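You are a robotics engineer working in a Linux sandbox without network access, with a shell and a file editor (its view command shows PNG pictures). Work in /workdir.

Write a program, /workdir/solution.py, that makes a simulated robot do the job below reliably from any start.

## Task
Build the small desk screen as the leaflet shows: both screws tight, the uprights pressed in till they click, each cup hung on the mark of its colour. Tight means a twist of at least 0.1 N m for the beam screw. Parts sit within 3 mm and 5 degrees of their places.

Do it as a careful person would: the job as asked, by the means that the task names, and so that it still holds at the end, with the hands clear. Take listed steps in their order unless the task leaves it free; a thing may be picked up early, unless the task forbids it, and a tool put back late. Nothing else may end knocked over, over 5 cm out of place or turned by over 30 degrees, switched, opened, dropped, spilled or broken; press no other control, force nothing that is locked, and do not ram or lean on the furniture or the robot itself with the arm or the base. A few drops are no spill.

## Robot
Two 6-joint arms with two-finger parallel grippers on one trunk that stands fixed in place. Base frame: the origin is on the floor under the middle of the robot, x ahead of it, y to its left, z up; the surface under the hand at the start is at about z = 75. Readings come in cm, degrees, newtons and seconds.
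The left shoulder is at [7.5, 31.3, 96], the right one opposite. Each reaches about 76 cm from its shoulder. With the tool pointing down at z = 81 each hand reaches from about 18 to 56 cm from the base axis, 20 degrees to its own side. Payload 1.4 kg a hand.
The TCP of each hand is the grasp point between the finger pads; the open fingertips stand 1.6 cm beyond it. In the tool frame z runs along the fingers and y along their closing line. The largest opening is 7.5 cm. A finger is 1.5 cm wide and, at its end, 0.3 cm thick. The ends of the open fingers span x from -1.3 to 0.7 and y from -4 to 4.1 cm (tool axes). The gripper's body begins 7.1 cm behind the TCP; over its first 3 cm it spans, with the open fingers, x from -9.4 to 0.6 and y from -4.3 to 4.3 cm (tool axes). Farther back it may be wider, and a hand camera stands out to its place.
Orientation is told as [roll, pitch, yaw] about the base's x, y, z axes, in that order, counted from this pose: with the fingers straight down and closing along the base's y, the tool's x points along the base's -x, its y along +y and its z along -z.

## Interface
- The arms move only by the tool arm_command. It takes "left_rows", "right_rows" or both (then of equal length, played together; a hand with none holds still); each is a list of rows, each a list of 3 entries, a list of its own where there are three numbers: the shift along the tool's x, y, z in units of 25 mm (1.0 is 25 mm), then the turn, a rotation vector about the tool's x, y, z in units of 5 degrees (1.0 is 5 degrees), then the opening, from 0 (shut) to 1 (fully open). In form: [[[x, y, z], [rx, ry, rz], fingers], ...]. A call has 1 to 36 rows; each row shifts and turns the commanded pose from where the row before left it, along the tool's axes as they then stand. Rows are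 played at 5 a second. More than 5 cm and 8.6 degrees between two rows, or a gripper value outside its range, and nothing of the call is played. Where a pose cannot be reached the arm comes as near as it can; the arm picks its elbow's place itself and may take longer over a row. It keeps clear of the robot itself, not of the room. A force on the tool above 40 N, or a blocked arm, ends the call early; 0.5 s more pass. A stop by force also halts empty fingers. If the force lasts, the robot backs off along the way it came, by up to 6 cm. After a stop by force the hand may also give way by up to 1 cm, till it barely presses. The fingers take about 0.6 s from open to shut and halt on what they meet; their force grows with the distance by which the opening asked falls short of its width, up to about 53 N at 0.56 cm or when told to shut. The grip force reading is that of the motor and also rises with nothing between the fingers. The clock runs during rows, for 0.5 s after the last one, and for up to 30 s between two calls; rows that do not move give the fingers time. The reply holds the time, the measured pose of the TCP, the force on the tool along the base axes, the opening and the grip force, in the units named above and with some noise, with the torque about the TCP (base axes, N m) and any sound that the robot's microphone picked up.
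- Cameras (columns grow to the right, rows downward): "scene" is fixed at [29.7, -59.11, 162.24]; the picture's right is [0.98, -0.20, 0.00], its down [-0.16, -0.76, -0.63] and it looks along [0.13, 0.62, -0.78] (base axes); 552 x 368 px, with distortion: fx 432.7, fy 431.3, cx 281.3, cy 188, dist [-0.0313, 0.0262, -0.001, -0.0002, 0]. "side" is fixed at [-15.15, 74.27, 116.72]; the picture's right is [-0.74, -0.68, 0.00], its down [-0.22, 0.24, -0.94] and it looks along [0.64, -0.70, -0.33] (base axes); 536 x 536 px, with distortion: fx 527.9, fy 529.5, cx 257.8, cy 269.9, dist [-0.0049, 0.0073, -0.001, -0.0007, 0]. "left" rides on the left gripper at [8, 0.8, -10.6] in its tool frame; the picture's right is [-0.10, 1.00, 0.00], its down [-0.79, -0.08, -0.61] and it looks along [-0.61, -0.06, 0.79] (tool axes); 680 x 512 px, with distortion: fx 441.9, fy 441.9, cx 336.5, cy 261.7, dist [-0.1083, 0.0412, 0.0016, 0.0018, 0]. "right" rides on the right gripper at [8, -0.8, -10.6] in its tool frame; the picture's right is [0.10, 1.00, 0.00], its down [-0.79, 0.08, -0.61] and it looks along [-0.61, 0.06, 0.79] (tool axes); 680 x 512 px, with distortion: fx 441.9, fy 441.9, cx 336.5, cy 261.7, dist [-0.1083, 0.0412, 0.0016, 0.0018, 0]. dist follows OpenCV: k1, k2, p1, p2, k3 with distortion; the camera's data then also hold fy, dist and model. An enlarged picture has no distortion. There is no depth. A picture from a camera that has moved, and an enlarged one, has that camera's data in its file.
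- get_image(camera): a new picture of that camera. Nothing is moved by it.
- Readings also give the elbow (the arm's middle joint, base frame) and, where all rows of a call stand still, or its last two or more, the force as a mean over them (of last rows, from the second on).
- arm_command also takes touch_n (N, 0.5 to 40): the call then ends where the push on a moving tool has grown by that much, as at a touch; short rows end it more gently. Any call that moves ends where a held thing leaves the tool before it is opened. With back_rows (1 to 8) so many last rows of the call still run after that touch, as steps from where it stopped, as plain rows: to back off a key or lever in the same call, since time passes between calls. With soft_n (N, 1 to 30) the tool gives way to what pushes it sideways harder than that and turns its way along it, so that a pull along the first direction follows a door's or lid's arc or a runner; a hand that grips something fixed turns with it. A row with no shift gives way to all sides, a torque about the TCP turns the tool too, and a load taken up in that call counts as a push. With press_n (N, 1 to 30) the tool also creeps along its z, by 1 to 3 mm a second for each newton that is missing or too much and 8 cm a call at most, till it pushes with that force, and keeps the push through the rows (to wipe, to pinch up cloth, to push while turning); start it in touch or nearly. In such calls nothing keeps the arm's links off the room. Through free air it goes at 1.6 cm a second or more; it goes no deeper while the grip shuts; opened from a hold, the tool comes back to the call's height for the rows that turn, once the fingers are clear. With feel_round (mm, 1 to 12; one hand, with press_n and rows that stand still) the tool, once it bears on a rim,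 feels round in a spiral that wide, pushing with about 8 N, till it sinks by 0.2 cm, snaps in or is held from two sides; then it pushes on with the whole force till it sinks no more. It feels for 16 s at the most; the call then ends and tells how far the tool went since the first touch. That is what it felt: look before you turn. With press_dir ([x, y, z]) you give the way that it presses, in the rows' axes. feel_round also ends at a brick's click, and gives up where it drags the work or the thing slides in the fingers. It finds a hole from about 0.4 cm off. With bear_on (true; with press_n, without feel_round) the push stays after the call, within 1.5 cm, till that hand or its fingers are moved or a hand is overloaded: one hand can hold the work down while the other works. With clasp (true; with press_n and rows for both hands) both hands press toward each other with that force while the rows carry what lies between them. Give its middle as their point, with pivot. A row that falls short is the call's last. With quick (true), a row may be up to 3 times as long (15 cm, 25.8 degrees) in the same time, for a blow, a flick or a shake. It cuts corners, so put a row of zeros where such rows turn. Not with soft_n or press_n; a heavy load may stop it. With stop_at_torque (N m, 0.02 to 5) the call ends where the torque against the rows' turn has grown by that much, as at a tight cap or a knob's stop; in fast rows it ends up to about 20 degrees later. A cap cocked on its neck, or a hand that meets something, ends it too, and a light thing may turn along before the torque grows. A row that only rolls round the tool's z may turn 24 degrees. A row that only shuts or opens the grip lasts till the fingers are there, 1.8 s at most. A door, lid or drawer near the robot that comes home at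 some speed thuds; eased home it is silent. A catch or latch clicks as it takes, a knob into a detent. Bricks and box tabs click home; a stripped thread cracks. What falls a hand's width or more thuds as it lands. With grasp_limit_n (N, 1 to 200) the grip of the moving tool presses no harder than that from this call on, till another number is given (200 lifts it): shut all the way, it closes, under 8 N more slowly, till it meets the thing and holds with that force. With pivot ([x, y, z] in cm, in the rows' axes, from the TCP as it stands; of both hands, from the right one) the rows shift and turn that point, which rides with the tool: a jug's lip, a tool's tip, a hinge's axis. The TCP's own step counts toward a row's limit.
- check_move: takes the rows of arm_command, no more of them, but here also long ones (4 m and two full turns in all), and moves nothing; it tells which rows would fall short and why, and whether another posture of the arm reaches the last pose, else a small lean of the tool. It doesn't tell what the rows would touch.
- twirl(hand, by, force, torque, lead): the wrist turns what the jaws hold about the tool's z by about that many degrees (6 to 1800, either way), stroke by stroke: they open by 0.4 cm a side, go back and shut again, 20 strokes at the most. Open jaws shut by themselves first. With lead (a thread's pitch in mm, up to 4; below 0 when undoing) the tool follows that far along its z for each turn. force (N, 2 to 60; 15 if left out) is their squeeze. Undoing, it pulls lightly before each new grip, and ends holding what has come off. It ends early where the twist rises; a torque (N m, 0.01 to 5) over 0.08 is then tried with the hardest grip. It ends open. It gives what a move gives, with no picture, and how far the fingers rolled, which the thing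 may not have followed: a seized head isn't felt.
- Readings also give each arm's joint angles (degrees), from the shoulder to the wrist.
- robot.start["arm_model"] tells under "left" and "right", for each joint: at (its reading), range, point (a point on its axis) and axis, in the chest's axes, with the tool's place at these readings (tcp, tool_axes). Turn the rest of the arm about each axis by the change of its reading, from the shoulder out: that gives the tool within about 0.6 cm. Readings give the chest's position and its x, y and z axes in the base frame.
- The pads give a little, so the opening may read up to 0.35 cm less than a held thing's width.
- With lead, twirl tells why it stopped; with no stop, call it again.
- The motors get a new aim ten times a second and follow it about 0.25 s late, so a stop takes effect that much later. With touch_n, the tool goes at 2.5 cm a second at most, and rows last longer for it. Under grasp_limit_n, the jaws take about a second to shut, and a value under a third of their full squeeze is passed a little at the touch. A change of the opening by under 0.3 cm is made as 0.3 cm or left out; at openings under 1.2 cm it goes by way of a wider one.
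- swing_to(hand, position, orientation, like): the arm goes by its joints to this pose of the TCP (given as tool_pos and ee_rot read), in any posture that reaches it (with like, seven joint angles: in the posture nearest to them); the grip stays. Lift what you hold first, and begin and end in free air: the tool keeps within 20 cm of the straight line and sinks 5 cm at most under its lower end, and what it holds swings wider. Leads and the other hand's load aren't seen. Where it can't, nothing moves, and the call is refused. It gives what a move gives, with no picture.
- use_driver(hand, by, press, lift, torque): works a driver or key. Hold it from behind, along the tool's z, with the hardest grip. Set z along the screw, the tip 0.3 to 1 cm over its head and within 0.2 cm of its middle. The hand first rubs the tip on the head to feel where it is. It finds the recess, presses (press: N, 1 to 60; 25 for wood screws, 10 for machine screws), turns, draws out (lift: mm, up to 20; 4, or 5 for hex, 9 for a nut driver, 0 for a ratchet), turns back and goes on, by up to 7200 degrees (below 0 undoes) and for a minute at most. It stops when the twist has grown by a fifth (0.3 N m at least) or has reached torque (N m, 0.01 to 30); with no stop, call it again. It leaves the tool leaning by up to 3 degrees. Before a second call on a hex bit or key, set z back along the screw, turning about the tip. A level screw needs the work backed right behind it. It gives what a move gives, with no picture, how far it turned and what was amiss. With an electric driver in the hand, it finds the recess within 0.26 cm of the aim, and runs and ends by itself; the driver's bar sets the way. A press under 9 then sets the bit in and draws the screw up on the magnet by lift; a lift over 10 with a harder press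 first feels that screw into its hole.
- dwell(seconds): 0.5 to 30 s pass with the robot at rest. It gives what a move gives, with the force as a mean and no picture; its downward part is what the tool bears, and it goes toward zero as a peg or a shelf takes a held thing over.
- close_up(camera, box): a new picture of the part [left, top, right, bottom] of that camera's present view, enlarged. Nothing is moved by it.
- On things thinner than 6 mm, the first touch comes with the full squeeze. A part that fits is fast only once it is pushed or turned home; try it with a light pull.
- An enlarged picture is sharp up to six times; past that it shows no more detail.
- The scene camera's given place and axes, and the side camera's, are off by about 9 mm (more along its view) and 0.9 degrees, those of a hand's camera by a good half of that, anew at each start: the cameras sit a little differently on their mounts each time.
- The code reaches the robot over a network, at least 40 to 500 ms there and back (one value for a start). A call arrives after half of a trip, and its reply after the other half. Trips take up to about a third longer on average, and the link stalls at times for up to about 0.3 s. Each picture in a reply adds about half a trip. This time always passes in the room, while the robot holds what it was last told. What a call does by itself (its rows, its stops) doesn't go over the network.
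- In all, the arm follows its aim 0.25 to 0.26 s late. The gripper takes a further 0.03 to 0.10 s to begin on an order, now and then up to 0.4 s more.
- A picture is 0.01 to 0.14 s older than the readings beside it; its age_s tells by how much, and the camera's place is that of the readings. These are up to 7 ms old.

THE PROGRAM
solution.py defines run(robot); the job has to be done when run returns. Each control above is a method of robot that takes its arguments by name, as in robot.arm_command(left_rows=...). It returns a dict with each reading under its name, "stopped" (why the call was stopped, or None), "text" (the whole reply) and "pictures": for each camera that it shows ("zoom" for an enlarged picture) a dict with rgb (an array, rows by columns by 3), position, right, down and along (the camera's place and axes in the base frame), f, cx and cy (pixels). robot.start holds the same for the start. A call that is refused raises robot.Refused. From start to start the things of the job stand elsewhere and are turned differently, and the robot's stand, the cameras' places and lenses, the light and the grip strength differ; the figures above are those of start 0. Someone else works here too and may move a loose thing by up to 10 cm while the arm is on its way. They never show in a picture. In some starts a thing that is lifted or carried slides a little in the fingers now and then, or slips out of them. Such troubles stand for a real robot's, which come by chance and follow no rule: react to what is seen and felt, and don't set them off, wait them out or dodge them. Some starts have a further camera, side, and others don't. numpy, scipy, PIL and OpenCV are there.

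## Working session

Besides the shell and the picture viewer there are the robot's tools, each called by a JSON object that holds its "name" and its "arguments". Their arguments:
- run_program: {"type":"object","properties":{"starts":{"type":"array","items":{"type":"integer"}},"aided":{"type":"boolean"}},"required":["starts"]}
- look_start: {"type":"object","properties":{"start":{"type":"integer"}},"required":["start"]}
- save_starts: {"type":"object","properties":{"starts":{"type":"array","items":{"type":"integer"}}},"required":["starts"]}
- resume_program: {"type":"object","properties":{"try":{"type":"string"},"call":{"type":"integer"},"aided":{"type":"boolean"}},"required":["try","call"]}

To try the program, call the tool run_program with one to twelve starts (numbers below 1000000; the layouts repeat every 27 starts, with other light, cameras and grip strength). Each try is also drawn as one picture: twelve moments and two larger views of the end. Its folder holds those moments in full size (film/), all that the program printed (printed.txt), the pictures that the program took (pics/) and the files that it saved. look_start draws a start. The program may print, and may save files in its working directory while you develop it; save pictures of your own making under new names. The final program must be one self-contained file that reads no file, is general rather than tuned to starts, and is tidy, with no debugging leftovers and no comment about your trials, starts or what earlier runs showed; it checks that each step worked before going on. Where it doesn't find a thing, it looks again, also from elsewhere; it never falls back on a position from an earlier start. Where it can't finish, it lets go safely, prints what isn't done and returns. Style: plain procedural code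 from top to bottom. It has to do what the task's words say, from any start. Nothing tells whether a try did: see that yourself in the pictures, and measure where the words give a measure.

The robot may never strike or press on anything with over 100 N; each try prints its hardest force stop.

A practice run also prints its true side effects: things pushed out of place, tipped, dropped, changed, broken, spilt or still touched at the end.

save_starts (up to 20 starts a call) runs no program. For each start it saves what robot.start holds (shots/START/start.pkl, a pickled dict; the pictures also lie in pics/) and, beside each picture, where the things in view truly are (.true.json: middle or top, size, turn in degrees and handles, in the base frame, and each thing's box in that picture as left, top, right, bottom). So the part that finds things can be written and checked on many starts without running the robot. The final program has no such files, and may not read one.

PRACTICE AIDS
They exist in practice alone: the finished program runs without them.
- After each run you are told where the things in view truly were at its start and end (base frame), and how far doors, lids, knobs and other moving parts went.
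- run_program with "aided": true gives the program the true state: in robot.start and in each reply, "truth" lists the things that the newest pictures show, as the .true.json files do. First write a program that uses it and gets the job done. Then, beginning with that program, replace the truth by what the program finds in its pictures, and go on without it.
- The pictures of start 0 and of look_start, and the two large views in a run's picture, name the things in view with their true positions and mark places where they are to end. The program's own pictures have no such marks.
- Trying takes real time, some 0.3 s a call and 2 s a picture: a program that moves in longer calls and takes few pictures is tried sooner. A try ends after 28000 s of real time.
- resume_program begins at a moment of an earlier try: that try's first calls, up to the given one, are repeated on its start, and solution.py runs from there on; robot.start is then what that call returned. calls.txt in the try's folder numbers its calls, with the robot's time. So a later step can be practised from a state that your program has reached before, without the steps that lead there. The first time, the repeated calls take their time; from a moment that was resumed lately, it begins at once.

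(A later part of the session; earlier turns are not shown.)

```bash
cd /workdir/dev; cat see.py devrun.py trace0.py x1.py tv mg ed.py
```

```text
from shapes import *
# ---------------------------------------------------------------- fitting an outline to pictures

DIRECTIONS = 12
SWELLING = 0.02


def make_view(picture):
    """A picture with its lens, and for each edge direction the distance to the nearest such edge."""
    rgb = picture["rgb"].astype(np.float32)
    level = np.log(cv2.GaussianBlur(rgb, (0, 0), 1.2) + 0.25 * rgb.mean() + 2)
    gx = cv2.Sobel(level, cv2.CV_32F, 1, 0, scale=1 / 8)
    gy = cv2.Sobel(level, cv2.CV_32F, 0, 1, scale=1 / 8)
    channel = (gx * gx + gy * gy).argmax(2)[..., None]
    gx, gy = np.take_along_axis(gx, channel, 2)[..., 0], np.take_along_axis(gy, channel, 2)[..., 0]
    floor = max(0.006, 2.2 * np.percentile(np.hypot(gx, gy)[::3, ::3], 35))
    edges = cv2.Canny((gx * 2e4).astype(np.int16), (gy * 2e4).astype(np.int16), floor * 2e4, floor * 4e4, L2gradient=True) > 0
    angle = np.arctan2(gy, gx) * DIRECTIONS / np.pi
    reach = [cv2.distanceTransform((~(edges & (abs(wrap(angle - k, DIRECTIONS)) < 1.1))).astype(np.uint8), cv2.DIST_L2, 3)
             for k in range(DIRECTIONS)]
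    return {"smooth": cv2.GaussianBlur(rgb, (0, 0), 0.8), "reach": np.minimum(reach, 250).astype(np.uint8),
            "floor": floor, "dark": 0.25 * rgb.mean() + 2, "f": np.array([picture["f"], picture.get("fy", picture["f"])]),
            "centre": np.array([picture["cx"], picture["cy"]]), "dist": np.array(picture.get("dist", np.zeros(5))),
            "size": np.array(rgb.shape[1::-1])}


def project(view, points):
    """Pixels of points given in the camera's axes."""
    k1, k2, p1, p2, _ = view["dist"]
    depth = np.maximum(points[..., 2], 0.5)
    x, y = np.clip(points[..., 0] / depth, -3, 3), np.clip(points[..., 1] / depth, -3, 3)
    rr = x * x + y * y
    bend = 1 + k1 * rr + k2 * rr * rr
    return np.stack([x * bend + 2 * p1 * x * y + p2 * (rr + 2 * x * x),
                     y * bend + p1 * (rr + 2 * y * y) + 2 * p2 * x * y], -1) * view["f"] + view["centre"]


def hidden(points, solids):
    """Which points a solid hides from the camera; solids are (pose, low corner, high corner, cuts)."""
    covered, length = np.zeros(len(points), bool), np.linalg.norm(points, axis=1)
    for T, low, high, cuts in solids:
        middle, size = apply(T, (low + high) / 2), np.linalg.norm(high - low) / 2
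        along = np.clip(points @ middle / length, 0, length)
        near = np.flatnonzero((middle @ middle - along * (2 * points @ middle / length - along) < size ** 2) & ~covered)
        if len(near):
            planes = np.vstack([np.c_[np.eye(3), 0.02 - high], np.c_[-np.eye(3), low + 0.02], cuts]) @ inverse(T)
            rate = points[near] @ planes[:, :3].T + 1e-12
            meet = -planes[:, 3] / rate
            enter, leave = np.where(rate < 0, meet, 0).max(1), np.where(rate > 0, meet, 1).min(1)
            covered[near] = (np.minimum(leave, 1) - np.maximum(enter, 0)) * length[near] > 0.15
    return covered


def in_picture(view, points, border=4):
    at = project(view, points)
    return (points[..., 2] > 3) & (at > border).all(-1) & (at < view["size"] - 1 - border).all(-1)


def visible_edges(view, outline, T, solids, spacing=4.0, border=4):
    """Edge points of an outline at pose T (in the camera's axes) that the picture should show."""
    rows = outline["edges"]
    eye = inverse(T)[:3, 3]
    sight = eye - rows[:, :3]
    distance = np.linalg.norm(sight, axis=1)
    sight /= distance[:, None]
    across = np.cross(rows[:, 3:6], sight)
    pixels = STEP * view["f"][0] * np.linalg.norm(across, axis=1) / distance
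    stride = np.minimum(2 ** np.ceil(np.log2(np.maximum(spacing / (pixels + 1e-6), 1))), 32)
    first, second = (rows[:, 6:9] * sight).sum(1), (rows[:, 9:12] * sight).sum(1)
    round_side = ~rows[:, 6:9].any(1)
    keep = (rows[:, 14] % stride == 0) & (round_side | (np.maximum(first, second) > 0.04))
    corner = unit(rows[:, 6:9] + rows[:, 9:12])
    rim = round_side | (np.minimum(first, second) < 0)
    out = unit(across) * np.where((across * corner).sum(1) < 0, -1, 1)[:, None]
    nearness = np.clip(rows[:, 12] / (distance * np.linalg.norm(across, axis=1) + 1e-6), -0.9, 0.9)[:, None]
    out = np.sqrt(1 - nearness ** 2) * out + nearness * np.cross(unit(across), rows[:, 3:6])
    out = (np.where(rim[:, None], out, corner) * np.where(rows[:, 12:13] < 0, -1, 1))[keep]
    rows, rim = rows[keep], rim[keep]
    local = rows[:, :3] + abs(rows[:, 12:13]) * out
    points = apply(T, local)
    keep = in_picture(view, points, border)
    keep[keep] = ~hidden(points[keep], [(T,) + s for s in outline["solids"]] + solids)
    weight = rows[:, 13] * np.where(rim | (rows[:, 12] < 0.05), 1.0, 0.3)
    return {"local": local[keep], "tangent": rows[keep, 3:6], "out": out[keep], "weight": weight[keep]}


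def edge_pixels(view, edges, T):
    """Where the edge points fall, their normals there, and how the pixels follow a small motion of T."""
    local, R = edges["local"], T[:3, :3]
    points = apply(T, local)
    at = project(view, points)
    along = unit(project(view, points + 0.01 * edges["tangent"] @ R.T) - at)
    moves = np.concatenate([np.broadcast_to(np.eye(3), (len(local), 3, 3)),
                            np.radians(np.cross(np.eye(3), local[:, None, :]))], 1) @ R.T
    slope = (project(view, points[:, None, :] + 0.001 * moves) - at[:, None, :]) / 0.001
    return at, np.c_[-along[:, 1], along[:, 0]], slope, points[:, 2]


def edge_misses(view, at, normal):
    """Distance from each pixel to the nearest edge of the picture that runs the same way."""
    direction = np.round(np.arctan2(normal[..., 1], normal[..., 0]) * DIRECTIONS / np.pi).astype(int) % DIRECTIONS
    u, v = np.moveaxis(np.clip(at + 0.5, 0, view["size"] - 1).astype(int), -1, 0)
    return view["reach"][direction, v, u].astype(np.float32)


def telling_weights(weight, rows, cover):
    """Weights that sum to one, half of them going by how much each point alone tells about the pose."""
    spread = np.linalg.inv(rows.T @ (rows * weight[:, None]) + np.linalg.inv(cover))
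    leverage = weight * (rows @ spread * rows).sum(1)
    return (weight / weight.sum() + leverage / leverage.sum()) / 2


def search_pose(views, outline, T, cover, solids, rng):
    """Try many poses round T, spread as its covariance says, and narrow in on the best."""
    root, tables = np.linalg.cholesky(cover + 1e-9 * np.eye(6)), []
    for number, view in enumerate(views):
        edges = visible_edges(view, outline, T, solids, 8.0 if number else 5.0)
        at, normal, slope, depth = edge_pixels(view, edges, T)
        slope = np.einsum("ij,nik->njk", root, slope).reshape(-1, 12)
        tables.append(np.c_[at, normal, slope, edges["weight"], np.maximum(1.3, 0.03 * view["f"][0] / depth), 0 * depth + number])
    table = np.vstack(tables).astype(np.float32)
    if len(table) < 8:
        return T
    slope = table[:, 4:16].reshape(-1, 6, 2) / table[:, 17, None, None]
    spread = np.sqrt((slope ** 2).sum((1, 2)).mean())
    if spread < 0.8:
        return T
    weight = telling_weights(table[:, 16], (slope * table[:, None, 2:4]).sum(2), np.eye(6) / 10)
    pick, weight = np.unique(np.searchsorted(np.cumsum(weight), (np.arange(320) + 0.5) / 321), return_counts=True)
    table, slope, weight = table[pick], slope[pick], weight / 320
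    axes, sizes, _ = np.linalg.svd(slope.transpose(1, 0, 2).reshape(6, -1) / np.sqrt(len(pick)), full_matrices=False)
    tries = rng.normal(size=(3000, 6)) * 1.2
    for width in np.geomspace(max(spread / 4, 1.5), 1, 7):
        moved = table[:, :2] + np.tensordot(tries.astype(np.float32), slope, (1, 1)) * table[:, 17:18]
        misses = np.hstack([edge_misses(view, moved[:, table[:, 18] == number], table[table[:, 18] == number, 2:4])
                            for number, view in enumerate(views)])
        score = (1 / (1 + (misses / width / table[:, 17]) ** 2)) @ weight - 0.004 * (tries ** 2).sum(1)
        best = tries[np.argsort(-score)[:60]]
        steps = np.minimum(0.6, width / (sizes + 1e-6)) * rng.normal(size=(900, 6)) * rng.uniform(0.2, 1, (900, 1))
        tries = np.vstack([best, best[(rng.random(900) ** 2 * 60).astype(int)] + steps @ axes.T])
    return T @ nudge(root @ best[0])


def find_edges(view, at, normal, reach):
    """For each point, the offset along its normal of the likeliest edge, and whether there is one."""
    offsets = np.arange(-2 * reach - 3, 2 * reach + 3.1) / 2
    along = np.c_[normal[:, 1], -normal[:, 0]]
    strip = at[:, None, :] + offsets[None, :, None] * normal[:, None, :]
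    profile = sum(cv2.remap(view["smooth"], (strip + k * along[:, None, :]).astype(np.float32), None, cv2.INTER_CUBIC,
                            borderMode=cv2.BORDER_REPLICATE) for k in (-1.5, 0, 1.5)) / 3
    slope = np.linalg.norm(profile[:, 4:] - profile[:, :-4], axis=2) / 2 / np.sqrt(3)
    contrast = slope / (profile[:, 2:-2].mean(2) + view["dark"]) / view["floor"]
    before, here, after = slope[:, :-2], slope[:, 1:-1], slope[:, 2:]
    peak = (here >= before) & (here > after) & (contrast[:, 1:-1] > 0.8)
    place = offsets[3:-3] + 0.25 * (before - after) / np.minimum(before - 2 * here + after, -1e-6)
    merit = peak * np.minimum(contrast[:, 1:-1], 6) ** 0.5 * np.exp(-0.5 * (offsets[3:-3] / (0.5 * reach)) ** 2)
    best, index = merit.argmax(1), np.arange(len(at))
    return place[index, best], peak[index, best], np.minimum(contrast[:, 1:-1][index, best] / 3, 1)


def measure_edges(view, edges, T, reach):
    """A table of edge points: how each follows the pose and a swelling of the thing, its offset, its weight in the fit,
    its weight in the outline and whether it was found."""
    at, normal, slope, depth = edge_pixels(view, edges, T)
    scale = view["f"][0] / depth
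    offset, there, sharp = find_edges(view, at, normal, int(reach * np.clip(np.median(scale) / 40, 1, 2)))
    rows = np.einsum("nik,nk->ni", slope, normal)
    error = np.hypot(0.35, 0.012 * scale)
    width = np.maximum(0.4 * reach, 2 * error)
    weight = edges["weight"] * there * sharp / (1 + (offset / width) ** 2) ** 2 / error ** 2 * np.minimum(0.25, 3.3 / scale)
    found = there & (abs(offset) < np.maximum(1.2, 2.5 * error))
    return np.c_[rows, (rows[:, :3] * edges["out"]).sum(1), offset, weight, edges["weight"], found]


def refine_pose(views, outline, T, prior, cover, solids):
    """Pull the outline onto the edges of pictures taken from one place.

    Gives the pose, what the pictures say about it (a matrix and a vector of information),
    the share of the outline that was found, and the number of points looked for.
    """
    belief = np.linalg.inv(cover + 1e-9 * np.eye(6))
    for stage, reach in enumerate((4, 4, 3, 2, 2)):
        if stage in (0, 2):
            shown = [(view, visible_edges(view, outline, T, solids)) for view in views]
        tables = [measure_edges(view, edges, T, reach) for view, edges in shown if len(edges["local"]) > 3]
        if not tables:
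            return prior, np.zeros((6, 6)), np.zeros(6), 0.0, 0
        table = np.vstack(tables)
        sums = table[:, :7].T @ (table[:, :8] * table[:, 8:9])
        sums = sums[:6] - np.outer(sums[:6, 6], sums[6]) / (sums[6, 6] + 1 / SWELLING ** 2)
        matrix, vector = sums[:, :6], sums[:, 7]
        step = np.linalg.solve(matrix + belief, vector + belief @ gap(T, prior))
        T, vector = T @ nudge(step), vector - matrix @ step
    share = telling_weights(table[:, 9], table[:, :6], np.diag(np.repeat([0.05, 0.4], 3) ** 2)) @ table[:, 10]
    return T, matrix, vector, share, len(table)
from build import *
import pickle,time as _time,os,copy,traceback
DEV={'n':0,'t':0,'truth':{},'views':[],'pic':None,'draw':True,'log':[]}
KIND={'screen foot':('foot',2.4),'round spacer':('spacer',1.5),'short beam':('beam',1.2),'felt slat':('slat',2.2),'top rail':('rail',0.7),'grooved upright':('upright',6.75),'beam screw':('screw',-0.8),'fittings block':('block',1.1),'pen cup':('pen',4.4),'clip cup':('clip',2.7),'note cup':('note',3.4)}
class Proxy:
    def __init__(s,r): s.r=r; s.start=r.start; s.Refused=r.Refused
    def __getattr__(s,n):
        def f(**k):
            DEV['n']+=1
            if DEV['t']>DEV.get('cap',3400): raise TimeoutError('cap')
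            r=getattr(s.r,n)(**k); DEV['t']=r.get('time',DEV['t'])
            if r.get('truth'): DEV['truth']=r['truth']
            if r.get('pictures'): DEV['pic']=(DEV['n'],{kk:v for kk,v in list(r['pictures'].values())[0].items() if kk!='rgb'})
            extra=[l for l in r['text'].split('\n') if not l.startswith(('stops so far','time','left_','right_','chest','left joints','right joints','truth'))]
            if extra and n not in('get_image','close_up'): trace('REPLY',DEV['n'],n,' | '.join(extra)[:600])
            DEV['reply']=r
            DEV['log'].append((DEV['n'],n,{a:b for a,b in k.items() if 'rows' not in a},{a:b for a,b in r.items() if a not in('pictures','text','truth')},{h:ARM[h].get('aim') for h in ARM}))
            return r
        return f
def keep_view(hand): DEV['views'].append((hand,{h:(ARM[h]['read'].copy(),ARM[h]['width']) for h in HANDS},DEV['pic']))
def overlay(hand,view):
    im=view['smooth']; im=(255*(np.clip(im/np.percentile(im,99.5),0,1))**0.7).astype(np.uint8)[...,::-1].copy()
    Ci=inverse(camera_pose(hand))
    for name in PLACE:
        T=Ci@where(name); e=visible_edges(view,SHAPES[name],T,[],spacing=7)
        if len(e['local'])==0: continue
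        e=visible_edges(view,SHAPES[name],T,solids_in_view(hand,[name]),spacing=7)
        if len(e['local'])==0: continue
        at,n,_,_=edge_pixels(view,e,T); off,there,_=find_edges(view,at,n,2)
        for p,ok in zip(at,there&(abs(off)<1.3)): cv2.circle(im,(int(p[0]*8),int(p[1]*8)),7,(0,255,0) if ok else (0,0,255),-1,cv2.LINE_AA,3)
    return im
def show(hand,views):
    trace('  SHOW',DEV['n']-len(views)+1,hand,len(views),'t',DEV['t'])
    if DEV['draw']:
        for i,v in enumerate(views): cv2.imwrite(f"ov_{DEV['n']-len(views)+1+i:04d}_{hand}.jpg",overlay(hand,v))
def against_truth(things=None):
    things=things or DEV['truth']; things=things.get('things',things) if isinstance(things,dict) else things
    out=[]
    for name in PLACE:
        T=where(name); best=None
        for t in things:
            if t['name'] in KIND and KIND[t['name']][0] in name.split():
                d=apply(T,(0,0,KIND[t['name']][1]))-t['centre']
                if best is None or np.linalg.norm(d)<np.linalg.norm(best[0]): best=(d,wrap(yaw_of(T)-t['yaw'],SHAPES[name]['period'] or 1e-3),t['tilt'])
        if best: out.append((name,)+best)
    return out
STATE=['ARM','PLACE','CARRIER','FIXTURES','NOTES']
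def checkpoint(tag):
    trace('CHECKPOINT',tag,'call',DEV['n'],'t',DEV['t'],'cpu',_time.process_time())
    pickle.dump(({k:globals()[k] for k in STATE if k in globals()},COVER,DEV['n']),open(f'cp_{tag}.pkl','wb'))
def restore(path):
    st,cov,DEV['n']=pickle.load(open(path,'rb')); COVER[:]=cov
    for k,v in st.items():
        if k in STATE: globals()[k].clear(); globals()[k].update(v)
    for h in ARM: ARM[h].setdefault('lost',False); ARM[h].setdefault('dropped',False); ARM[h].setdefault('held',0)
def harness(robot,body):
    TRACE.append(open('trace.txt','w')); robot=Proxy(robot); cv2.setNumThreads(1)
    try: body(robot)
    except Exception: trace(traceback.format_exc()); print(traceback.format_exc()[-700:])
    finally:
        pickle.dump((DEV['views'],DEV['log']),open('log.pkl','wb')); trace('END calls',DEV['n'],'t',DEV['t'],'cpu',_time.process_time())
def truth_list():
    t=DEV['truth']; return t.get('things',t) if isinstance(t,dict) else t
def final_truth(robot):
    things={}
    for cam in ('scene','left','right'):
        robot.get_image(camera=cam)
        for t in truth_list(): things[(t['name'],tuple(t['centre']))]=t
    foot=[t for t in things.values() if t['name']=='screen foot']
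    if foot:
        F=flat_pose(*foot[0]['centre'][:2],foot[0]['yaw'])
        trace('FINAL',[(t['name'].split()[0],apply(inverse(F),t['centre']),t['tilt']) for t in things.values() if t['name'] in KIND and t['centre'][2]>77.25 and t is not foot[0]])
def screws_truth():
    return [(x['centre'][2],x['yaw']) for x in truth_list() if x['name']=='beam screw' and x['centre'][2]>79]
import numpy as _np
TRACE=[]
def _fmt(x):
    if isinstance(x,(float,_np.floating)): return f'{x:.2f}'
    if isinstance(x,_np.ndarray): return '['+' '.join(f'{v:.2f}' for v in x.ravel())+']'
    if isinstance(x,(list,tuple)): return '('+' '.join(_fmt(v) for v in x)+')'
    return str(x)
def trace(*a):
    s=' '.join(_fmt(x) for x in a)
    if TRACE: TRACE[0].write(s+'\n'); TRACE[0].flush()
def show(*a): pass
def checkpoint(*a): pass
def body(robot):
    job(robot); final_truth(robot)
def run(robot): harness(robot,body)
#!/bin/bash
# compact trace view: tv NNN[_startS] [extra grep -v]
grep -hv "follow\|SHOW\|pulse${2:+\\|$2}" /workdir/runs/$1*/trace.txt | sed 's/ sd .*//' | awk '/settle/{n++; last=$0; next} {if(n){print last, n; n=0} print}' | cut -c1-${W:-170}
#!/usr/bin/env python3
# mg RUN cols w n1 n2 ... : montage of overlays (or raw with r prefix)
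import sys,glob; sys.path.insert(0,'/workdir/dev'); import mont
d='/workdir/runs/'+sys.argv[1]+'/'
mont.mont([glob.glob(d+f'ov_{int(n):04d}_*')[0] for n in sys.argv[4:]],int(sys.argv[2]),int(sys.argv[3]))
def sub(f,a,b,n=1):
    f='/workdir/dev/'+f; s=open(f).read(); assert a in s,(f,a); open(f,'w').write(s.replace(a,b) if n==0 else s.replace(a,b,n))
def between(f,a,b,new):
    f='/workdir/dev/'+f; s=open(f).read(); i=s.index(a); j=s.index(b,i+1) if b else len(s); open(f,'w').write(s[:i]+new+s[j:])
```

```bash
cd /workdir/dev; W=150 ./tv 036_start1 "track\|travel\|viewpoint\|REPLY\|grasp \|margin" | awk '/===== brown/{p=1} /===== teal/{p=0} p' | head -150
```

```text
===== brown slat
  stopover brown slat [38.99 -10.57 75.00] 21.71 appeal 6.33 7.50 6.33 cost 3.98 1027
  is there brown slat 1.00
  is there brown slat 0.90
   settle left [0.10 0.02 0.10 0.25 0.37 0.08] 2
  gripped brown slat 0.78 1.20 [-0.10 -0.03 -0.09 -0.20 -0.37 -0.08]
  in hand brown slat [0.13 -0.06 -0.08 1.68 -0.43 0.23] 0.78
  is there brown slat 0.83
  is there brown slat 0.92
  is there brown slat 0.95
   settle right [-0.17 0.02 -0.02 -0.32 -0.04 0.16] 3
  gripped brown slat 0.78 1.20 [0.17 -0.02 0.02 0.32 0.04 -0.16]
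  SLIPPED right brown slat 0.65 0.45 0.92 [0.16 -0.05 -0.88 -0.73 -2.92 -0.63]
  in hand brown slat [0.28 0.01 -0.55 -0.16 -2.83 -0.67] 0.78
  watch right brown slat (0.90 0.95 0.00 0.94) [-0.08 0.28 16.88 0.04 0.95 -0.21]
  watch left brown slat (0.86 0.85 0.84 0.76) [-0.00 0.58 17.65 3.95 -2.58 -0.12]
   settle right [-0.02 -0.02 -0.07 -0.13 0.11 0.06] 7
  SLIPPED right brown slat 0.51 3.86 0.80 [-0.19 -0.06 -0.75 0.38 3.20 -0.26]
  watch right brown slat (0.94 0.94 0.00 0.80) [-0.14 -0.07 14.51 0.29 2.95 -0.34]
  watch left brown slat (0.89 0.90 0.87 0.70) [-0.00 -0.03 15.06 -0.06 -0.04 -0.10]
   dip 0.20 [-0.01 -0.04 14.94 -0.06 -0.18 -0.09]
   dip 0.60 [-0.02 -0.03 14.65 -0.01 -0.55 -0.11]
   dip 1.00 [-0.03 -0.02 13.87 0.10 -1.55 -0.12]
  watch right brown slat (0.96 0.95 0.00 0.67) [-0.04 -0.00 13.84 -0.29 -1.33 0.10]
  watch left brown slat (0.89 0.89 0.89 0.72) [-0.02 -0.03 13.81 -0.24 -1.60 -0.03]
ENTER brown slat 0 14.60 [13.35 14.28] [-0.02 -0.03 13.81 -0.24 -1.60 -0.03]
   settle right [0.10 0.01 0.06 -0.44 0.32 -0.01] 10
  SLIPPED right brown slat 0.61 3.87 0.78 [-0.10 0.04 -0.12 -0.63 1.51 0.27]
  watch right brown slat (0.88 0.97 0.00 0.78) [-0.18 -0.17 13.75 -0.03 1.20 0.56]
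  watch left brown slat (0.89 0.88 0.89 0.73) [-0.09 -0.20 13.83 0.15 0.46 0.41]
   settle right [-0.02 -0.00 0.05 -0.57 -0.22 0.13] 4
  watch right brown slat (0.97 1.00 0.00 0.74) [0.02 -0.01 13.82 0.57 0.28 0.01]
  watch left brown slat (0.90 0.89 0.88 0.74) [0.03 -0.03 13.81 0.56 0.16 -0.06]
   dip 0.20 [0.03 -0.03 13.81 0.56 0.16 -0.06]
   dip 0.60 [0.02 -0.02 13.44 0.62 -0.32 -0.07]
   dip 1.00 [0.02 -0.01 13.43 0.62 -0.32 -0.07]
   dip 1.50 [-0.13 -0.04 13.08 0.78 -0.46 -0.06]
   dip 2.00 [-0.11 0.00 11.85 1.01 -2.01 -0.09]
  watch right brown slat (0.97 1.00 0.00 0.79) [-0.09 0.11 11.80 1.02 -1.86 -0.02]
  watch left brown slat (0.91 0.92 0.91 0.71) [-0.09 0.07 11.73 1.39 -2.15 -0.27]
ENTER brown slat 0 13.50 [11.11 12.34] [-0.09 0.07 11.73 1.39 -2.15 -0.27]
CHECKPOINT entered_brown slat call 1244 t 2093.20 cpu 237.65
LOWER [0.03 0.02 9.26 0.76 -0.74 -0.08]
LOWER [0.03 0.11 7.26 0.36 -0.49 -0.16]
LOWER [0.00 0.12 5.47 0.27 0.04 -0.15]
LOWER [0.04 0.13 3.44 0.30 -0.49 -0.24]
LOWER [0.02 0.11 1.50 0.28 -0.48 -0.19]
LOWER [0.01 0.09 -0.09 0.22 -0.08 -0.15]
  SLIPPED right brown slat 0.67 0.69 0.79 [-0.27 -0.04 -0.56 0.33 3.95 -0.60]
  watch right brown slat (0.98 1.00 0.00 0.79) [-0.24 0.12 -0.43 0.59 3.53 -0.73]
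  watch left brown slat (0.89 0.90 0.88 0.88) [0.12 0.18 -0.22 1.32 0.05 0.15]
  watch left brown slat (0.82 0.85 0.94 0.83) [0.05 0.06 -0.03 0.45 0.29 0.61]
CHECK brown slat [0.05 0.06 -0.03 0.45 0.29 0.61] [0.05 -0.11 0.05 0.05 0.24 -0.11]
PUT brown slat True ((brown slat [0.32 -0.20 -0.01] 0.09 0))
CHECKPOINT done_brown slat call 1267 t 2145.10 cpu 241.57
===== beige slat
  stopover beige slat [42.70 -8.16 75.00] 32.57 appeal 4.80 4.80 6.33 cost 1.96 1097
  is there beige slat 0.77
  is there beige slat 0.82
   settle left [0.02 -0.02 0.06 0.28 0.57 0.13] 2
  gripped beige slat 0.78 1.20 [-0.02 0.02 -0.06 -0.28 -0.57 -0.11]
  SLIPPED left beige slat 0.55 0.55 0.80 [-0.00 -0.05 -0.02 1.83 0.02 0.11]
  in hand beige slat [0.08 -0.02 -0.11 1.79 -0.58 0.14] 0.78
  is there beige slat 0.99
  is there beige slat 1.00
  is there beige slat 0.85
   settle right [-0.00 0.01 -0.07 0.20 -0.09 -0.14] 2
  gripped beige slat 0.81 1.20 [-0.00 -0.00 0.07 -0.20 0.10 0.14]
  SLIPPED right beige slat 0.63 0.37 0.94 [0.19 -0.04 -0.78 -0.68 -3.05 -0.76]
  in hand beige slat [0.13 -0.03 -0.50 -0.75 -3.00 -0.73] 0.81
  watch right beige slat (0.98 0.97 0.00 0.97) [-0.06 0.19 12.25 0.10 1.07 -0.38]
  watch left beige slat (0.90 0.92 0.89 0.86) [0.02 0.14 13.03 -1.39 -2.26 -0.17]
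   settle right [0.00 -0.03 -0.16 -0.25 0.14 0.03] 15
  watch right beige slat (0.98 0.00 0.00 0.86) [-0.02 0.27 10.69 0.25 -0.05 -0.08]
  watch left beige slat (0.90 0.92 0.89 0.82) [-0.06 0.34 10.65 0.16 -0.09 -0.04]
   settle right [-0.01 0.03 -0.09 -0.59 0.06 -0.02] 4
  watch right beige slat (1.00 0.00 0.00 0.88) [0.03 0.02 10.63 0.59 -0.07 0.03]
  watch left beige slat (0.90 0.92 0.87 0.84) [0.06 -0.02 10.64 0.65 -0.04 -0.02]
   dip 0.20 [0.05 -0.03 10.47 0.69 -0.24 -0.01]
   dip 0.60 [0.05 -0.03 10.11 0.76 -0.70 -0.01]
   dip 1.00 [0.03 -0.01 9.44 0.94 -1.55 -0.02]
  watch right beige slat (1.00 0.00 0.00 0.79) [0.04 -0.01 9.42 0.83 -1.66 0.08]
  watch left beige slat (0.87 0.93 0.86 0.80) [0.05 -0.04 9.42 0.89 -1.47 0.09]
ENTER beige slat 0 10.20 [9.00 9.85] [0.05 -0.04 9.42 0.89 -1.47 0.09]
   settle right [-0.01 -0.05 -0.12 -0.51 0.16 0.04] 8
  SLIPPED right beige slat 0.71 3.38 0.99 [-0.07 -0.01 -0.51 0.24 1.42 -0.20]
  watch right beige slat (1.00 0.00 0.00 0.99) [-0.06 -0.22 9.25 0.55 1.25 0.04]
  watch left beige slat (0.87 0.89 0.87 0.77) [0.03 -0.25 9.63 0.44 -0.22 0.15]
   settle right [0.10 -0.02 -0.04 -0.21 0.07 0.09] 7
  watch right beige slat (1.00 0.00 0.00 0.87) [-0.12 0.26 9.50 0.26 -0.04 -0.30]
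  watch left beige slat (0.87 0.92 0.88 0.81) [-0.13 0.25 9.47 0.14 -0.02 -0.26]
   settle right [0.06 0.03 -0.01 0.60 0.19 -0.08] 3
  SLIPPED right beige slat 0.73 2.45 0.99 [-0.10 -0.03 -0.61 0.33 1.82 -0.22]
  watch right beige slat (1.00 0.00 0.00 0.99) [-0.17 -0.05 9.06 -0.37 1.54 -0.21]
  watch left beige slat (0.88 0.92 0.87 0.82) [-0.08 -0.02 9.48 -0.60 -0.26 -0.09]
   dip 0.20 [-0.09 0.01 9.48 -0.61 -0.26 -0.14]
   dip 0.60 [-0.08 0.00 9.34 -0.59 -0.43 -0.14]
   dip 1.00 [-0.09 -0.01 8.68 -0.49 -1.27 -0.13]
   dip 1.50 [-0.07 -0.01 8.08 -0.38 -2.03 -0.12]
  watch right beige slat (1.00 0.00 0.00 0.79) [-0.06 0.01 8.05 -0.47 -2.14 -0.11]
  watch left beige slat (0.87 0.90 0.89 0.81) [-0.06 -0.02 8.06 -0.40 -2.06 -0.08]
ENTER beige slat 0 9.10 [7.46 8.65] [-0.06 -0.02 8.06 -0.40 -2.06 -0.08]
CHECKPOINT entered_beige slat call 1389 t 2329.00 cpu 269.78
LOWER [0.09 0.10 5.51 -0.06 -1.32 -0.09]
LOWER [0.11 0.11 3.10 0.16 -1.10 -0.14]
LOWER [0.10 0.11 1.10 0.08 -0.52 -0.10]
LOWER [0.11 0.11 -0.15 0.02 -0.29 -0.14]
  watch right beige slat (0.99 0.95 0.00 0.74) [0.05 0.22 -0.11 -0.01 -0.09 -0.12]
  watch left beige slat (0.91 0.91 0.93 0.59) [-0.07 0.16 -0.30 -0.20 0.81 -0.14]
  watch left beige slat (0.81 0.82 0.89 0.75) [0.00 0.04 -0.05 -0.18 -0.00 -0.22]
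CHECK beige slat [0.00 0.04 -0.05 -0.18 -0.00 -0.22] [0.00 0.10 -0.05 0.00 -0.03 -0.05]
PUT beige slat True ((beige slat [0.17 -0.10 0.00] -0.24 0))
CHECKPOINT done_beige slat call 1410 t 2374.20 cpu 273.77
===== brown slat
  stopover brown slat [49.94 3.87 75.00] 47.64 appeal 6.33 7.26 6.33 cost 3.46 1049
  is there brown slat 0.89
  is there brown slat 0.86
   settle left [0.10 0.05 0.08 -0.30 0.52 -0.08] 2
  gripped brown slat 0.76 1.20 [-0.10 -0.05 -0.08 0.30 -0.52 0.08]
  in hand brown slat [0.14 -0.10 -0.06 0.86 -0.45 -0.68] 0.76
  SLIPPED left brown slat 0.50 5.21 0.66 [0.08 0.01 -0.06 0.21 -1.36 0.66]
  is there brown slat 0.98
  is there brown slat 0.86
  is there brown slat 0.88
   settle right [0.01 0.00 -0.01 0.11 0.07 -0.05] 5
  gripped brown slat 0.76 1.20 [-0.08 0.01 -0.06 -0.16 -0.09 0.05]
  in hand brown slat [-0.06 -0.06 -0.10 0.88 0.05 0.01] 0.76
  watch right brown slat (0.92 0.84 0.00 0.81) [-0.18 0.42 16.31 -0.30 0.08 -0.32]
  SLIPPED left foot 0.49 13.43 0.62 [0.70 -1.07 0.10 0.10 0.10 5.19]
  SLIPPED left brown slat 0.55 18.61 0.78 [0.10 -0.49 -1.45 -0.84 -0.57 -0.07]
  watch left brown slat (0.62 0.76 0.00 0.78) [-0.83 1.10 14.92 -1.13 -0.39 -5.46]
   settle right [-0.03 -0.04 -0.03 0.82 0.27 0.00] 4
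  SLIPPED right foot 0.30 0.21 0.74 [-0.62 1.28 -0.01 0.29 0.00 -5.15]
  SLIPPED right brown slat 0.60 0.66 0.96 [0.07 0.03 0.48 -0.35 -1.02 0.68]
  watch right brown slat (0.74 0.83 0.00 0.96) [0.84 -1.02 15.38 -1.33 -0.95 5.79]
  watch left brown slat (0.69 0.76 0.70 0.75) [0.73 -0.95 15.21 -0.84 0.00 5.78]
   settle right [-0.01 0.00 0.08 -0.13 0.26 -0.09] 3
  watch right brown slat (0.93 0.97 0.00 0.76) [-0.02 -0.27 14.91 -0.12 -0.20 0.18]
  watch left brown slat (0.67 0.70 0.69 0.74) [0.03 -0.29 14.93 -0.07 -0.23 0.16]
   settle right [-0.03 0.04 0.03 -0.51 0.25 -0.01] 3
  watch right brown slat (0.91 0.86 0.00 0.76) [0.03 0.01 14.95 0.59 -0.23 -0.06]
  watch left brown slat (0.66 0.70 0.68 0.76) [0.02 -0.00 14.96 0.69 -0.27 -0.01]
   dip 0.20 [-0.01 0.01 15.01 0.70 -0.18 -0.02]
   dip 0.60 [-0.01 0.02 14.82 0.68 -0.42 -0.03]
   dip 1.00 [-0.03 0.05 14.22 0.64 -1.21 -0.05]
   dip 1.50 [-0.03 0.07 13.67 0.60 -1.89 -0.07]
  watch right brown slat (0.91 0.95 0.00 0.75) [0.01 0.00 13.66 0.64 -2.16 -0.05]
  watch left brown slat (0.74 0.76 0.76 0.74) [-0.04 0.03 13.65 0.92 -2.00 0.03]
ENTER brown slat 0 14.60 [13.07 14.22] [-0.04 0.03 13.65 0.92 -2.00 0.03]
   settle right [0.32 -0.07 -0.41 0.07 -0.60 0.07] 15
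```

```bash
cd /workdir; grep -h "left the tool" runs/036_start{1,3,5,8,10,11}/trace.txt | cut -c1-330 | head -20; for s in 1 3; do grep -v "follow\|pulse\|settle" runs/036_start$s/trace.txt | grep -B7 -A3 "STOPPED.*left the tool" | cut -c1-160 | head -24; done
```

```text
REPLY 935 arm_command stopped in row 4 (left hand): the held thing left the tool; the commanded pose is now the measured one
STOPPED left stopped in row 4 (left hand): the held thing left the tool; the commanded pose is now the measured one
REPLY 68 arm_command stopped in row 7 (left hand): the held thing left the tool; the commanded pose is now the measured one
STOPPED left stopped in row 7 (left hand): the held thing left the tool; the commanded pose is now the measured one
REPLY 972 arm_command stopped in row 4 (left hand): the held thing left the tool; the commanded pose is now the measured one
STOPPED left stopped in row 4 (left hand): the held thing left the tool; the commanded pose is now the measured one
REPLY 988 arm_command stopped in row 8 (left hand): the held thing left the tool; the commanded pose is now the measured one
STOPPED left stopped in row 8 (left hand): the held thing left the tool; the commanded pose is now the measured one
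REPLY 688 arm_command stopped in row 5 (left hand): the held thing left the tool; the commanded pose is now the measured one
STOPPED left stopped in row 5 (left hand): the held thing left the tool; the commanded pose is now the measured one
REPLY 685 arm_command stopped in row 2 (left hand): the held thing left the tool; the commanded pose is now the measured one
STOPPED left stopped in row 2 (left hand): the held thing left the tool; the commanded pose is now the measured one
REPLY 1012 arm_command stopped in row 8 (left hand): the held thing left the tool; the commanded pose is now the measured one
STOPPED left stopped in row 8 (left hand): the held thing left the tool; the commanded pose is now the measured one
REPLY 1038 arm_command stopped in row 5 (left hand): the held thing left the tool; the commanded pose is now the measured one
STOPPED left stopped in row 5 (left hand): the held thing left the tool; the commanded pose is now the measured one
REPLY 1063 arm_command stopped in row 6 (left hand): the held thing left the tool; the commanded pose is now the measured one
STOPPED left stopped in row 6 (left hand): the held thing left the tool; the commanded pose is now the measured one
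REPLY 1091 arm_command stopped in row 1 (left hand): the held thing left the tool; the commanded pose is now the measured one
STOPPED left stopped in row 1 (left hand): the held thing left the tool; the commanded pose is now the measured one
  track left 4 miss [0.08 0.00 0.02 0.12 0.09 1.19]
  track left 4 miss [0.03 0.01 -0.07 0.02 0.47 1.59]
  track left 4 miss [-0.03 0.05 -0.05 -0.04 0.35 1.10]
STROKE h 0.00 ((80.40 53.00) (80.40 64.00)) w 0.91 [0.25 0.27 0.21] head [0.20 0.06 1.74]
  track left 8 miss [-0.02 -0.10 0.10 0.29 -0.26 -0.61]
  SHOW 930 left 2 t 1585.20
REPLY 935 arm_command stopped in row 4 (left hand): the held thing left the tool; the commanded pose is now the measured one
STOPPED left stopped in row 4 (left hand): the held thing left the tool; the commanded pose is now the measured one
  track left 4 miss [-0.05 -0.17 -0.12 0.16 2.01 8.70]
STROKE h 0.01 ((80.40 53.00) (80.40 64.00)) w 0.00 [0.01] head [0.43 0.14 2.02]
  track left 10 miss [-0.04 -0.04 0.05 0.08 -0.17 -0.47]
  track left 5 miss [0.03 1.00 -0.34 0.14 -0.04 0.03] beam [0.00 -0.39 -0.21 -0.16 -0.08 0.01]
  track left 6 miss [-0.05 1.18 -0.14 -0.04 0.03 0.02] beam [0.00 -0.38 -0.21 -0.15 -0.08 0.01]
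  SHOW 67 left 1 t 147.70
  in hand beam [-0.05 0.02 -0.07 0.09 -0.26 -0.09] 3.99
  margin 1.50 [1.57 2.82]
  travel left [33.45 38.95 94.84 25.78 -13.06 -29.65] corners 5
REPLY 68 arm_command stopped in row 7 (left hand): the held thing left the tool; the commanded pose is now the measured one
STOPPED left stopped in row 7 (left hand): the held thing left the tool; the commanded pose is now the measured one
  track left 57 miss [-76.62 17.44 -58.85 29.79 -4.74 -9.73] beam [0.00 -0.41 -0.25 -0.37 -0.08 -0.03]
DROPPED beam 0.00 [47.84 -11.95 91.24] ({'name': 'screen foot', 'centre': [61.5, 7.0, 77.4], 'size': [34.0, 10.0, 4.8], 'yaw': -90.0, 'tilt': 0, 'foot_top_z': [
CHECKPOINT dropped_beam call 69 t 171.40 cpu 45.69
--
  track left 4 miss [-0.06 0.02 0.00 0.10 0.29 1.42]
  track left 4 miss [-0.08 -0.00 0.02 -0.02 0.62 1.84]
  track left 4 miss [-0.06 0.03 -0.07 -0.05 0.18 0.51]
STROKE h 0.00 ((80.40 62.00) (80.40 64.00)) w 0.90 [0.33 0.34 0.13] head [0.19 0.06 1.67]
  track left 8 miss [0.01 -0.08 0.11 -0.24 -0.61 -0.62]
  SHOW 964 left 2 t 1599.90
REPLY 972 arm_command stopped in row 4 (left hand): the held thing left the tool; the commanded pose is now the measured one
STOPPED left stopped in row 4 (left hand): the held thing left the tool; the commanded pose is now the measured one
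  track left 4 miss [-0.05 -0.39 0.02 0.34 2.61 10.58]
STROKE h 0.01 ((80.40 62.00) (80.40 64.00)) w 0.00 [0.05] head [0.47 0.13 2.08]
  track left 10 miss [0.00 -0.05 0.07 -0.04 -0.35 -0.51]
  SHOW 978 left 2 t 1615.60
```

```bash
cd /workdir/dev; W=190 ./tv 036_start4 "travel\|viewpoint\|grasp \|margin" | awk '/===== beam/{p=1} /STROKE/{n++} n>2{p=0} p' | grep -v "^  track" | head -90
```

```text
===== beam
  is there beam 1.00
  is there beam 1.00
   settle right [-0.04 -0.06 -0.02 0.44 -0.22 0.04] 5
  gripped beam 3.99 4.00 [0.03 0.04 0.02 -0.39 0.20 -0.04]
  in hand beam [0.03 0.01 0.02 -0.66 -0.39 -0.10] 3.99
  watch right beam (1.00 0.87) [-0.43 0.23 3.17 -0.28 0.83 0.17]
  watch left beam (0.86 0.93) [-0.52 0.17 3.03 -1.47 1.02 0.17]
   settle right [0.00 0.04 -0.00 0.17 -0.21 -0.03] 5
  watch right beam (0.97 0.96) [-0.10 -0.13 1.24 -0.16 0.23 0.35]
  watch left beam (0.89 0.94) [-0.10 -0.14 1.21 -0.15 0.24 0.36]
   settle right [0.00 -0.04 0.05 -0.55 -0.29 0.02] 15
  watch right beam (0.98 0.97) [-0.03 0.02 1.15 0.59 0.13 0.13]
  watch left beam (0.88 0.89) [-0.02 0.01 1.14 0.61 0.13 0.11]
   settle right [-0.01 0.03 0.06 0.34 -0.29 -0.01] 8
  watch right beam (1.00 1.00) [-0.10 -0.25 1.19 -0.42 0.35 0.30]
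  watch left beam (0.89 0.92) [-0.13 -0.26 1.16 -0.47 0.40 0.28]
   settle right [0.03 -0.01 0.18 -0.42 0.01 -0.00] 15
  watch right beam (0.96 1.00) [-0.05 0.00 1.01 0.42 -0.18 0.01]
  watch left beam (0.91 0.69) [-0.04 0.02 1.00 0.52 -0.12 -0.06]
   settle right [0.00 0.01 0.05 -0.41 0.05 0.00] 6
  watch right beam (0.93 1.00) [-0.10 -0.06 1.20 0.39 -0.01 0.10]
  watch left beam (0.92 0.93) [-0.09 -0.05 1.21 0.30 0.03 0.04]
   dip 0.20 [-0.24 -0.08 1.22 0.23 0.33 0.04]
   dip 0.60 [-0.08 -0.07 0.94 0.24 -0.12 0.04]
   dip 1.00 [-0.14 -0.07 0.78 0.24 -0.15 0.03]
   dip 1.50 [0.08 -0.05 0.26 0.28 -0.67 0.03]
  watch right beam (0.99 0.99) [0.07 -0.04 0.21 0.25 -0.68 0.07]
  watch left beam (0.90 0.91) [0.05 -0.04 0.17 0.24 -0.61 0.03]
ENTER beam 0 1.00 [0.07 0.28] [0.05 -0.04 0.17 0.24 -0.61 0.03]
CHECKPOINT entered_beam call 432 t 832.60 cpu 92.31
LOWER [-0.01 -0.13 -0.07 -0.05 -0.11 0.04]
  watch right beam (0.87 1.00) [0.05 -0.10 -0.05 -0.01 -0.07 0.15]
  watch left beam (0.95 0.88) [0.09 -0.08 -0.03 0.03 -0.01 0.05]
  watch left beam (0.85 0.86) [0.11 -0.07 -0.01 -0.16 0.10 0.18]
CHECK beam [0.11 -0.07 -0.01 -0.16 0.10 0.18] [0.11 -0.10 0.01 0.11 -0.04 -0.03]
PUT beam True ((beam [-0.39 -0.66 0.08] -0.79 0))
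CHECKPOINT done_beam call 450 t 871.50 cpu 95.36
===== screw 1
  is there screw 1 0.92
  is there screw 1 0.90
   settle left [0.01 -0.00 -0.05 -0.18 0.12 0.06] 10
  gripped screw 1 0.94 1.10 [-0.01 0.00 0.02 0.18 -0.10 -0.06]
  in hand screw 1 [0.03 0.01 0.01 0.67 1.72 -0.08] 0.94
  watch left screw 1 (0.94 0.96 0.94) [0.00 0.04 4.26 0.16 0.01 -0.12]
  watch right screw 1 (0.94 0.98 0.92) [0.06 0.08 4.40 0.20 0.06 -0.09]
   settle left [0.03 0.00 -0.06 0.30 -0.58 0.17] 8
  watch left screw 1 (0.96 0.97 0.96) [0.04 0.03 2.25 -0.47 0.53 -0.25]
  watch right screw 1 (0.95 0.97 0.93) [0.04 0.05 2.26 -0.44 0.55 -0.25]
   dip 0.20 [0.01 0.05 2.23 -0.48 0.63 -0.25]
   dip 0.60 [0.09 -0.08 1.69 -1.10 0.35 -0.28]
   dip 1.00 [0.11 -0.13 1.09 -1.54 0.13 -0.28]
  watch left screw 1 (0.96 0.95 0.95) [0.08 -0.10 1.11 -1.47 0.19 -0.25]
  watch right screw 1 (0.95 0.97 0.92) [0.08 -0.10 1.12 -1.40 0.16 -0.25]
ENTER screw 1 0 2.00 [1.12] [0.08 -0.10 1.12 -1.40 0.16 -0.25]
CHECKPOINT entered_screw 1 call 501 t 957.30 cpu 104.45
LOWER [0.08 -0.05 0.58 -0.44 -0.10 -0.03]
  watch left screw 1 (0.97 0.96 0.89) [0.08 -0.12 0.59 -0.50 -0.22 0.04]
  watch right screw 1 (0.96 0.99 0.92) [0.08 -0.12 0.59 -0.47 -0.26 0.04]
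REPLY 510 arm_command stopped in row 1 (left hand): the force on the tool passed its limit at 40 N (the readings are from after the stop); the commanded pose is now the measured one
STOPPED left stopped in row 1 (left hand): the force on the tool passed its limit at 40 N (the readings are from after the stop); the commanded pose is now the measured one
CHECKPOINT in_screw 1 call 511 t 981.10 cpu 106.40
   settle left [-0.23 0.16 -0.49 0.59 0.27 0.05] 7
STROKE h 0.10 ((81.60 -110.00)) w 0.00 [] head [0.37 0.27 2.25]
   settle left [-0.18 0.17 -0.47 0.45 0.03 0.04] 7
STROKE h -0.01 ((81.60 -109.00)) w 0.00 [] head [0.31 0.15 2.01]
   settle left [-0.10 0.09 -0.19 0.05 -0.77 0.33] 7
```

```bash
cd /workdir; grep -h "SLIPPED" runs/036_start*/trace.txt | grep -v "slat" | cut -c1-110 | awk '{print}' | sort -k3,3 | head -70
```

```text
  SLIPPED left block 0.29 14.33 0.94 [-0.74 -0.86 -0.03 -0.03 -0.01 -4.80]
  SLIPPED left block 0.42 22.01 0.91 [-0.10 -0.51 -0.02 -0.05 0.13 -2.48]
  SLIPPED left block 0.73 4.13 0.94 [-0.09 -0.08 0.02 0.00 0.02 -1.28]
  SLIPPED left clip 0.74 1.34 0.89 [-0.04 0.06 -0.08 0.31 1.08 -0.28]
  SLIPPED right clip 0.93 66.58 0.95 [-0.30 0.00 -0.80 0.01 5.44 -0.00]
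  SLIPPED left foot 0.49 13.43 0.62 [0.70 -1.07 0.10 0.10 0.10 5.19]
  SLIPPED left foot 0.61 2.86 0.89 [0.23 -0.57 -0.66 -0.72 -0.23 -0.00]
  SLIPPED left foot 0.66 23.10 0.84 [-0.41 0.08 0.01 0.07 -0.09 -1.00]
  SLIPPED left foot 0.74 6.31 0.91 [0.05 -0.09 -0.00 0.37 0.11 0.32]
  SLIPPED left foot 0.80 50.98 0.86 [-0.50 0.24 0.04 0.31 0.05 -0.91]
  SLIPPED left foot 0.83 40.96 0.85 [0.12 -0.52 -0.74 -0.86 -0.08 0.04]
  SLIPPED left foot 0.88 41.31 0.89 [-0.20 -0.07 0.28 -0.16 0.04 0.40]
  SLIPPED left foot 0.91 44.81 0.91 [0.07 0.04 0.16 -0.41 -0.02 0.46]
  SLIPPED right foot 0.30 0.21 0.74 [-0.62 1.28 -0.01 0.29 0.00 -5.15]
  SLIPPED right foot 0.56 5.38 0.69 [0.80 -0.20 -0.03 0.02 -0.04 -0.04]
  SLIPPED right foot 0.70 2.88 0.88 [-0.13 0.05 -0.05 0.05 0.06 -0.02]
  SLIPPED right foot 0.74 0.97 0.88 [-0.15 0.06 -0.02 -0.11 -0.02 -0.08]
  SLIPPED right foot 0.74 4.10 0.90 [0.09 0.25 -0.00 0.06 -0.02 0.08]
  SLIPPED right foot 0.89 63.96 0.92 [-0.45 0.60 0.02 0.23 -0.28 -0.26]
  SLIPPED left pen 0.67 17.37 0.90 [0.27 0.02 -0.37 -0.14 -0.52 0.26]
  SLIPPED left pen 0.73 0.98 0.96 [-0.00 0.06 -0.10 -0.06 0.35 -0.59]
  SLIPPED left pen 0.74 2.86 0.90 [-0.11 0.03 -0.06 -0.36 0.68 -0.66]
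  SLIPPED right pen 0.36 6.79 0.86 [0.02 0.57 -0.04 0.09 0.01 -1.86]
  SLIPPED left rail 0.53 7.13 0.94 [0.06 -0.09 -0.88 -0.60 0.43 -0.17]
  SLIPPED right rail 0.66 23.99 0.94 [-0.05 0.05 0.83 0.43 -0.49 0.21]
  SLIPPED right rail 0.74 1.26 0.92 [0.04 0.00 -0.20 -0.00 0.60 0.04]
  SLIPPED left spacer 2 0.54 17.74 0.97 [-0.17 0.04 -0.81 0.07 -0.03 0.08]
```

```bash
cd /workdir; for s in 1 2 3 4 5 6 7 8 9 10 11 12; do echo -n "$s: "; grep -h "^  gripped\|^DROPPED\|^FIND AGAIN" runs/036_start$s/trace.txt | awk '{if($1=="gripped")printf "%s ", $2; else if($1=="DROPPED") printf "<DROP> "; else printf "<find %s> ", $3}'; echo; done; cat runs/036_start7/printed.txt | head -20; ls runs/036_start7 | grep -v "^ov_\|^cp_"
```

```text
1: rail beam pen foot foot foot spacer <find spacer> spacer beam screw screw upright upright brown brown beige beige teal rail pen clip note 
2: rail beam pen foot foot foot foot spacer spacer beam screw screw upright upright brown brown brown brown <find brown> 
3: rail beam <DROP> <find beam> pen beam foot foot foot foot foot spacer spacer beam screw screw upright upright brown brown beige beige beige teal teal rail pen clip note 
4: rail beam pen foot foot foot spacer spacer beam screw 
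5: rail beam pen foot foot foot foot spacer spacer beam screw screw upright upright brown brown beige beige teal teal teal rail 
6: rail beam pen foot foot foot spacer spacer beam screw screw upright upright brown brown beige beige teal teal rail pen clip note 
7: rail beam <DROP> <find beam> pen <DROP> <find pen> beam <DROP> <find beam> pen beam foot foot foot spacer spacer beam <DROP> <find beam> beam screw screw upright upright brown brown brown brown 
8: rail beam pen foot foot foot foot spacer spacer beam screw screw upright upright brown brown brown beige beige teal teal rail pen 
9: rail <DROP> <find rail> beam pen clip rail foot foot foot foot spacer spacer beam screw screw upright upright brown brown beige beige teal teal rail <find pen> pen clip note 
10: rail beam pen foot foot foot foot spacer spacer beam screw screw upright upright brown brown brown beige beige teal teal rail pen clip 
11: rail beam pen foot foot foot spacer <find spacer> spacer beam screw screw upright upright brown <find brown> 
12: rail beam pen foot foot foot foot foot spacer spacer beam screw screw upright upright brown brown beige beige teal teal rail pen clip note 
, line 1340, in travel
    arrived = not track(robot, hand, reads)["stopped"]
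                  ~~~~~^^^^^^^^^^^^^^^^^^^^
  File "solution.py", line 1164, in track
    reply = play(robot, hand, [first] + aims + [aims[-1], aims[-1] if push.any() else rest_aim(hand, reads[-1])])
  File "solution.py", line 1138, in play
    reply = take_readings(robot.arm_command(**{hand + "_rows": rows[first:first + 36]}, **options))
                          ~~~~~~~~~~~~~~~~~^^^^^^^^^^^^^^^^^^^^^^^^^^^^^^^^^^^^^^^^^^^^^^^^^^^^^^^
  File "solution.py", line 2406, in f
    if DEV['t']>DEV.get('cap',3400): raise TimeoutError('cap')
                                     ^^^^^^^^^^^^^^^^^^^^^^^^^
TimeoutError: cap

calls.txt
film
film.png
log.pkl
pics
printed.txt
solution.py
trace.txt
```

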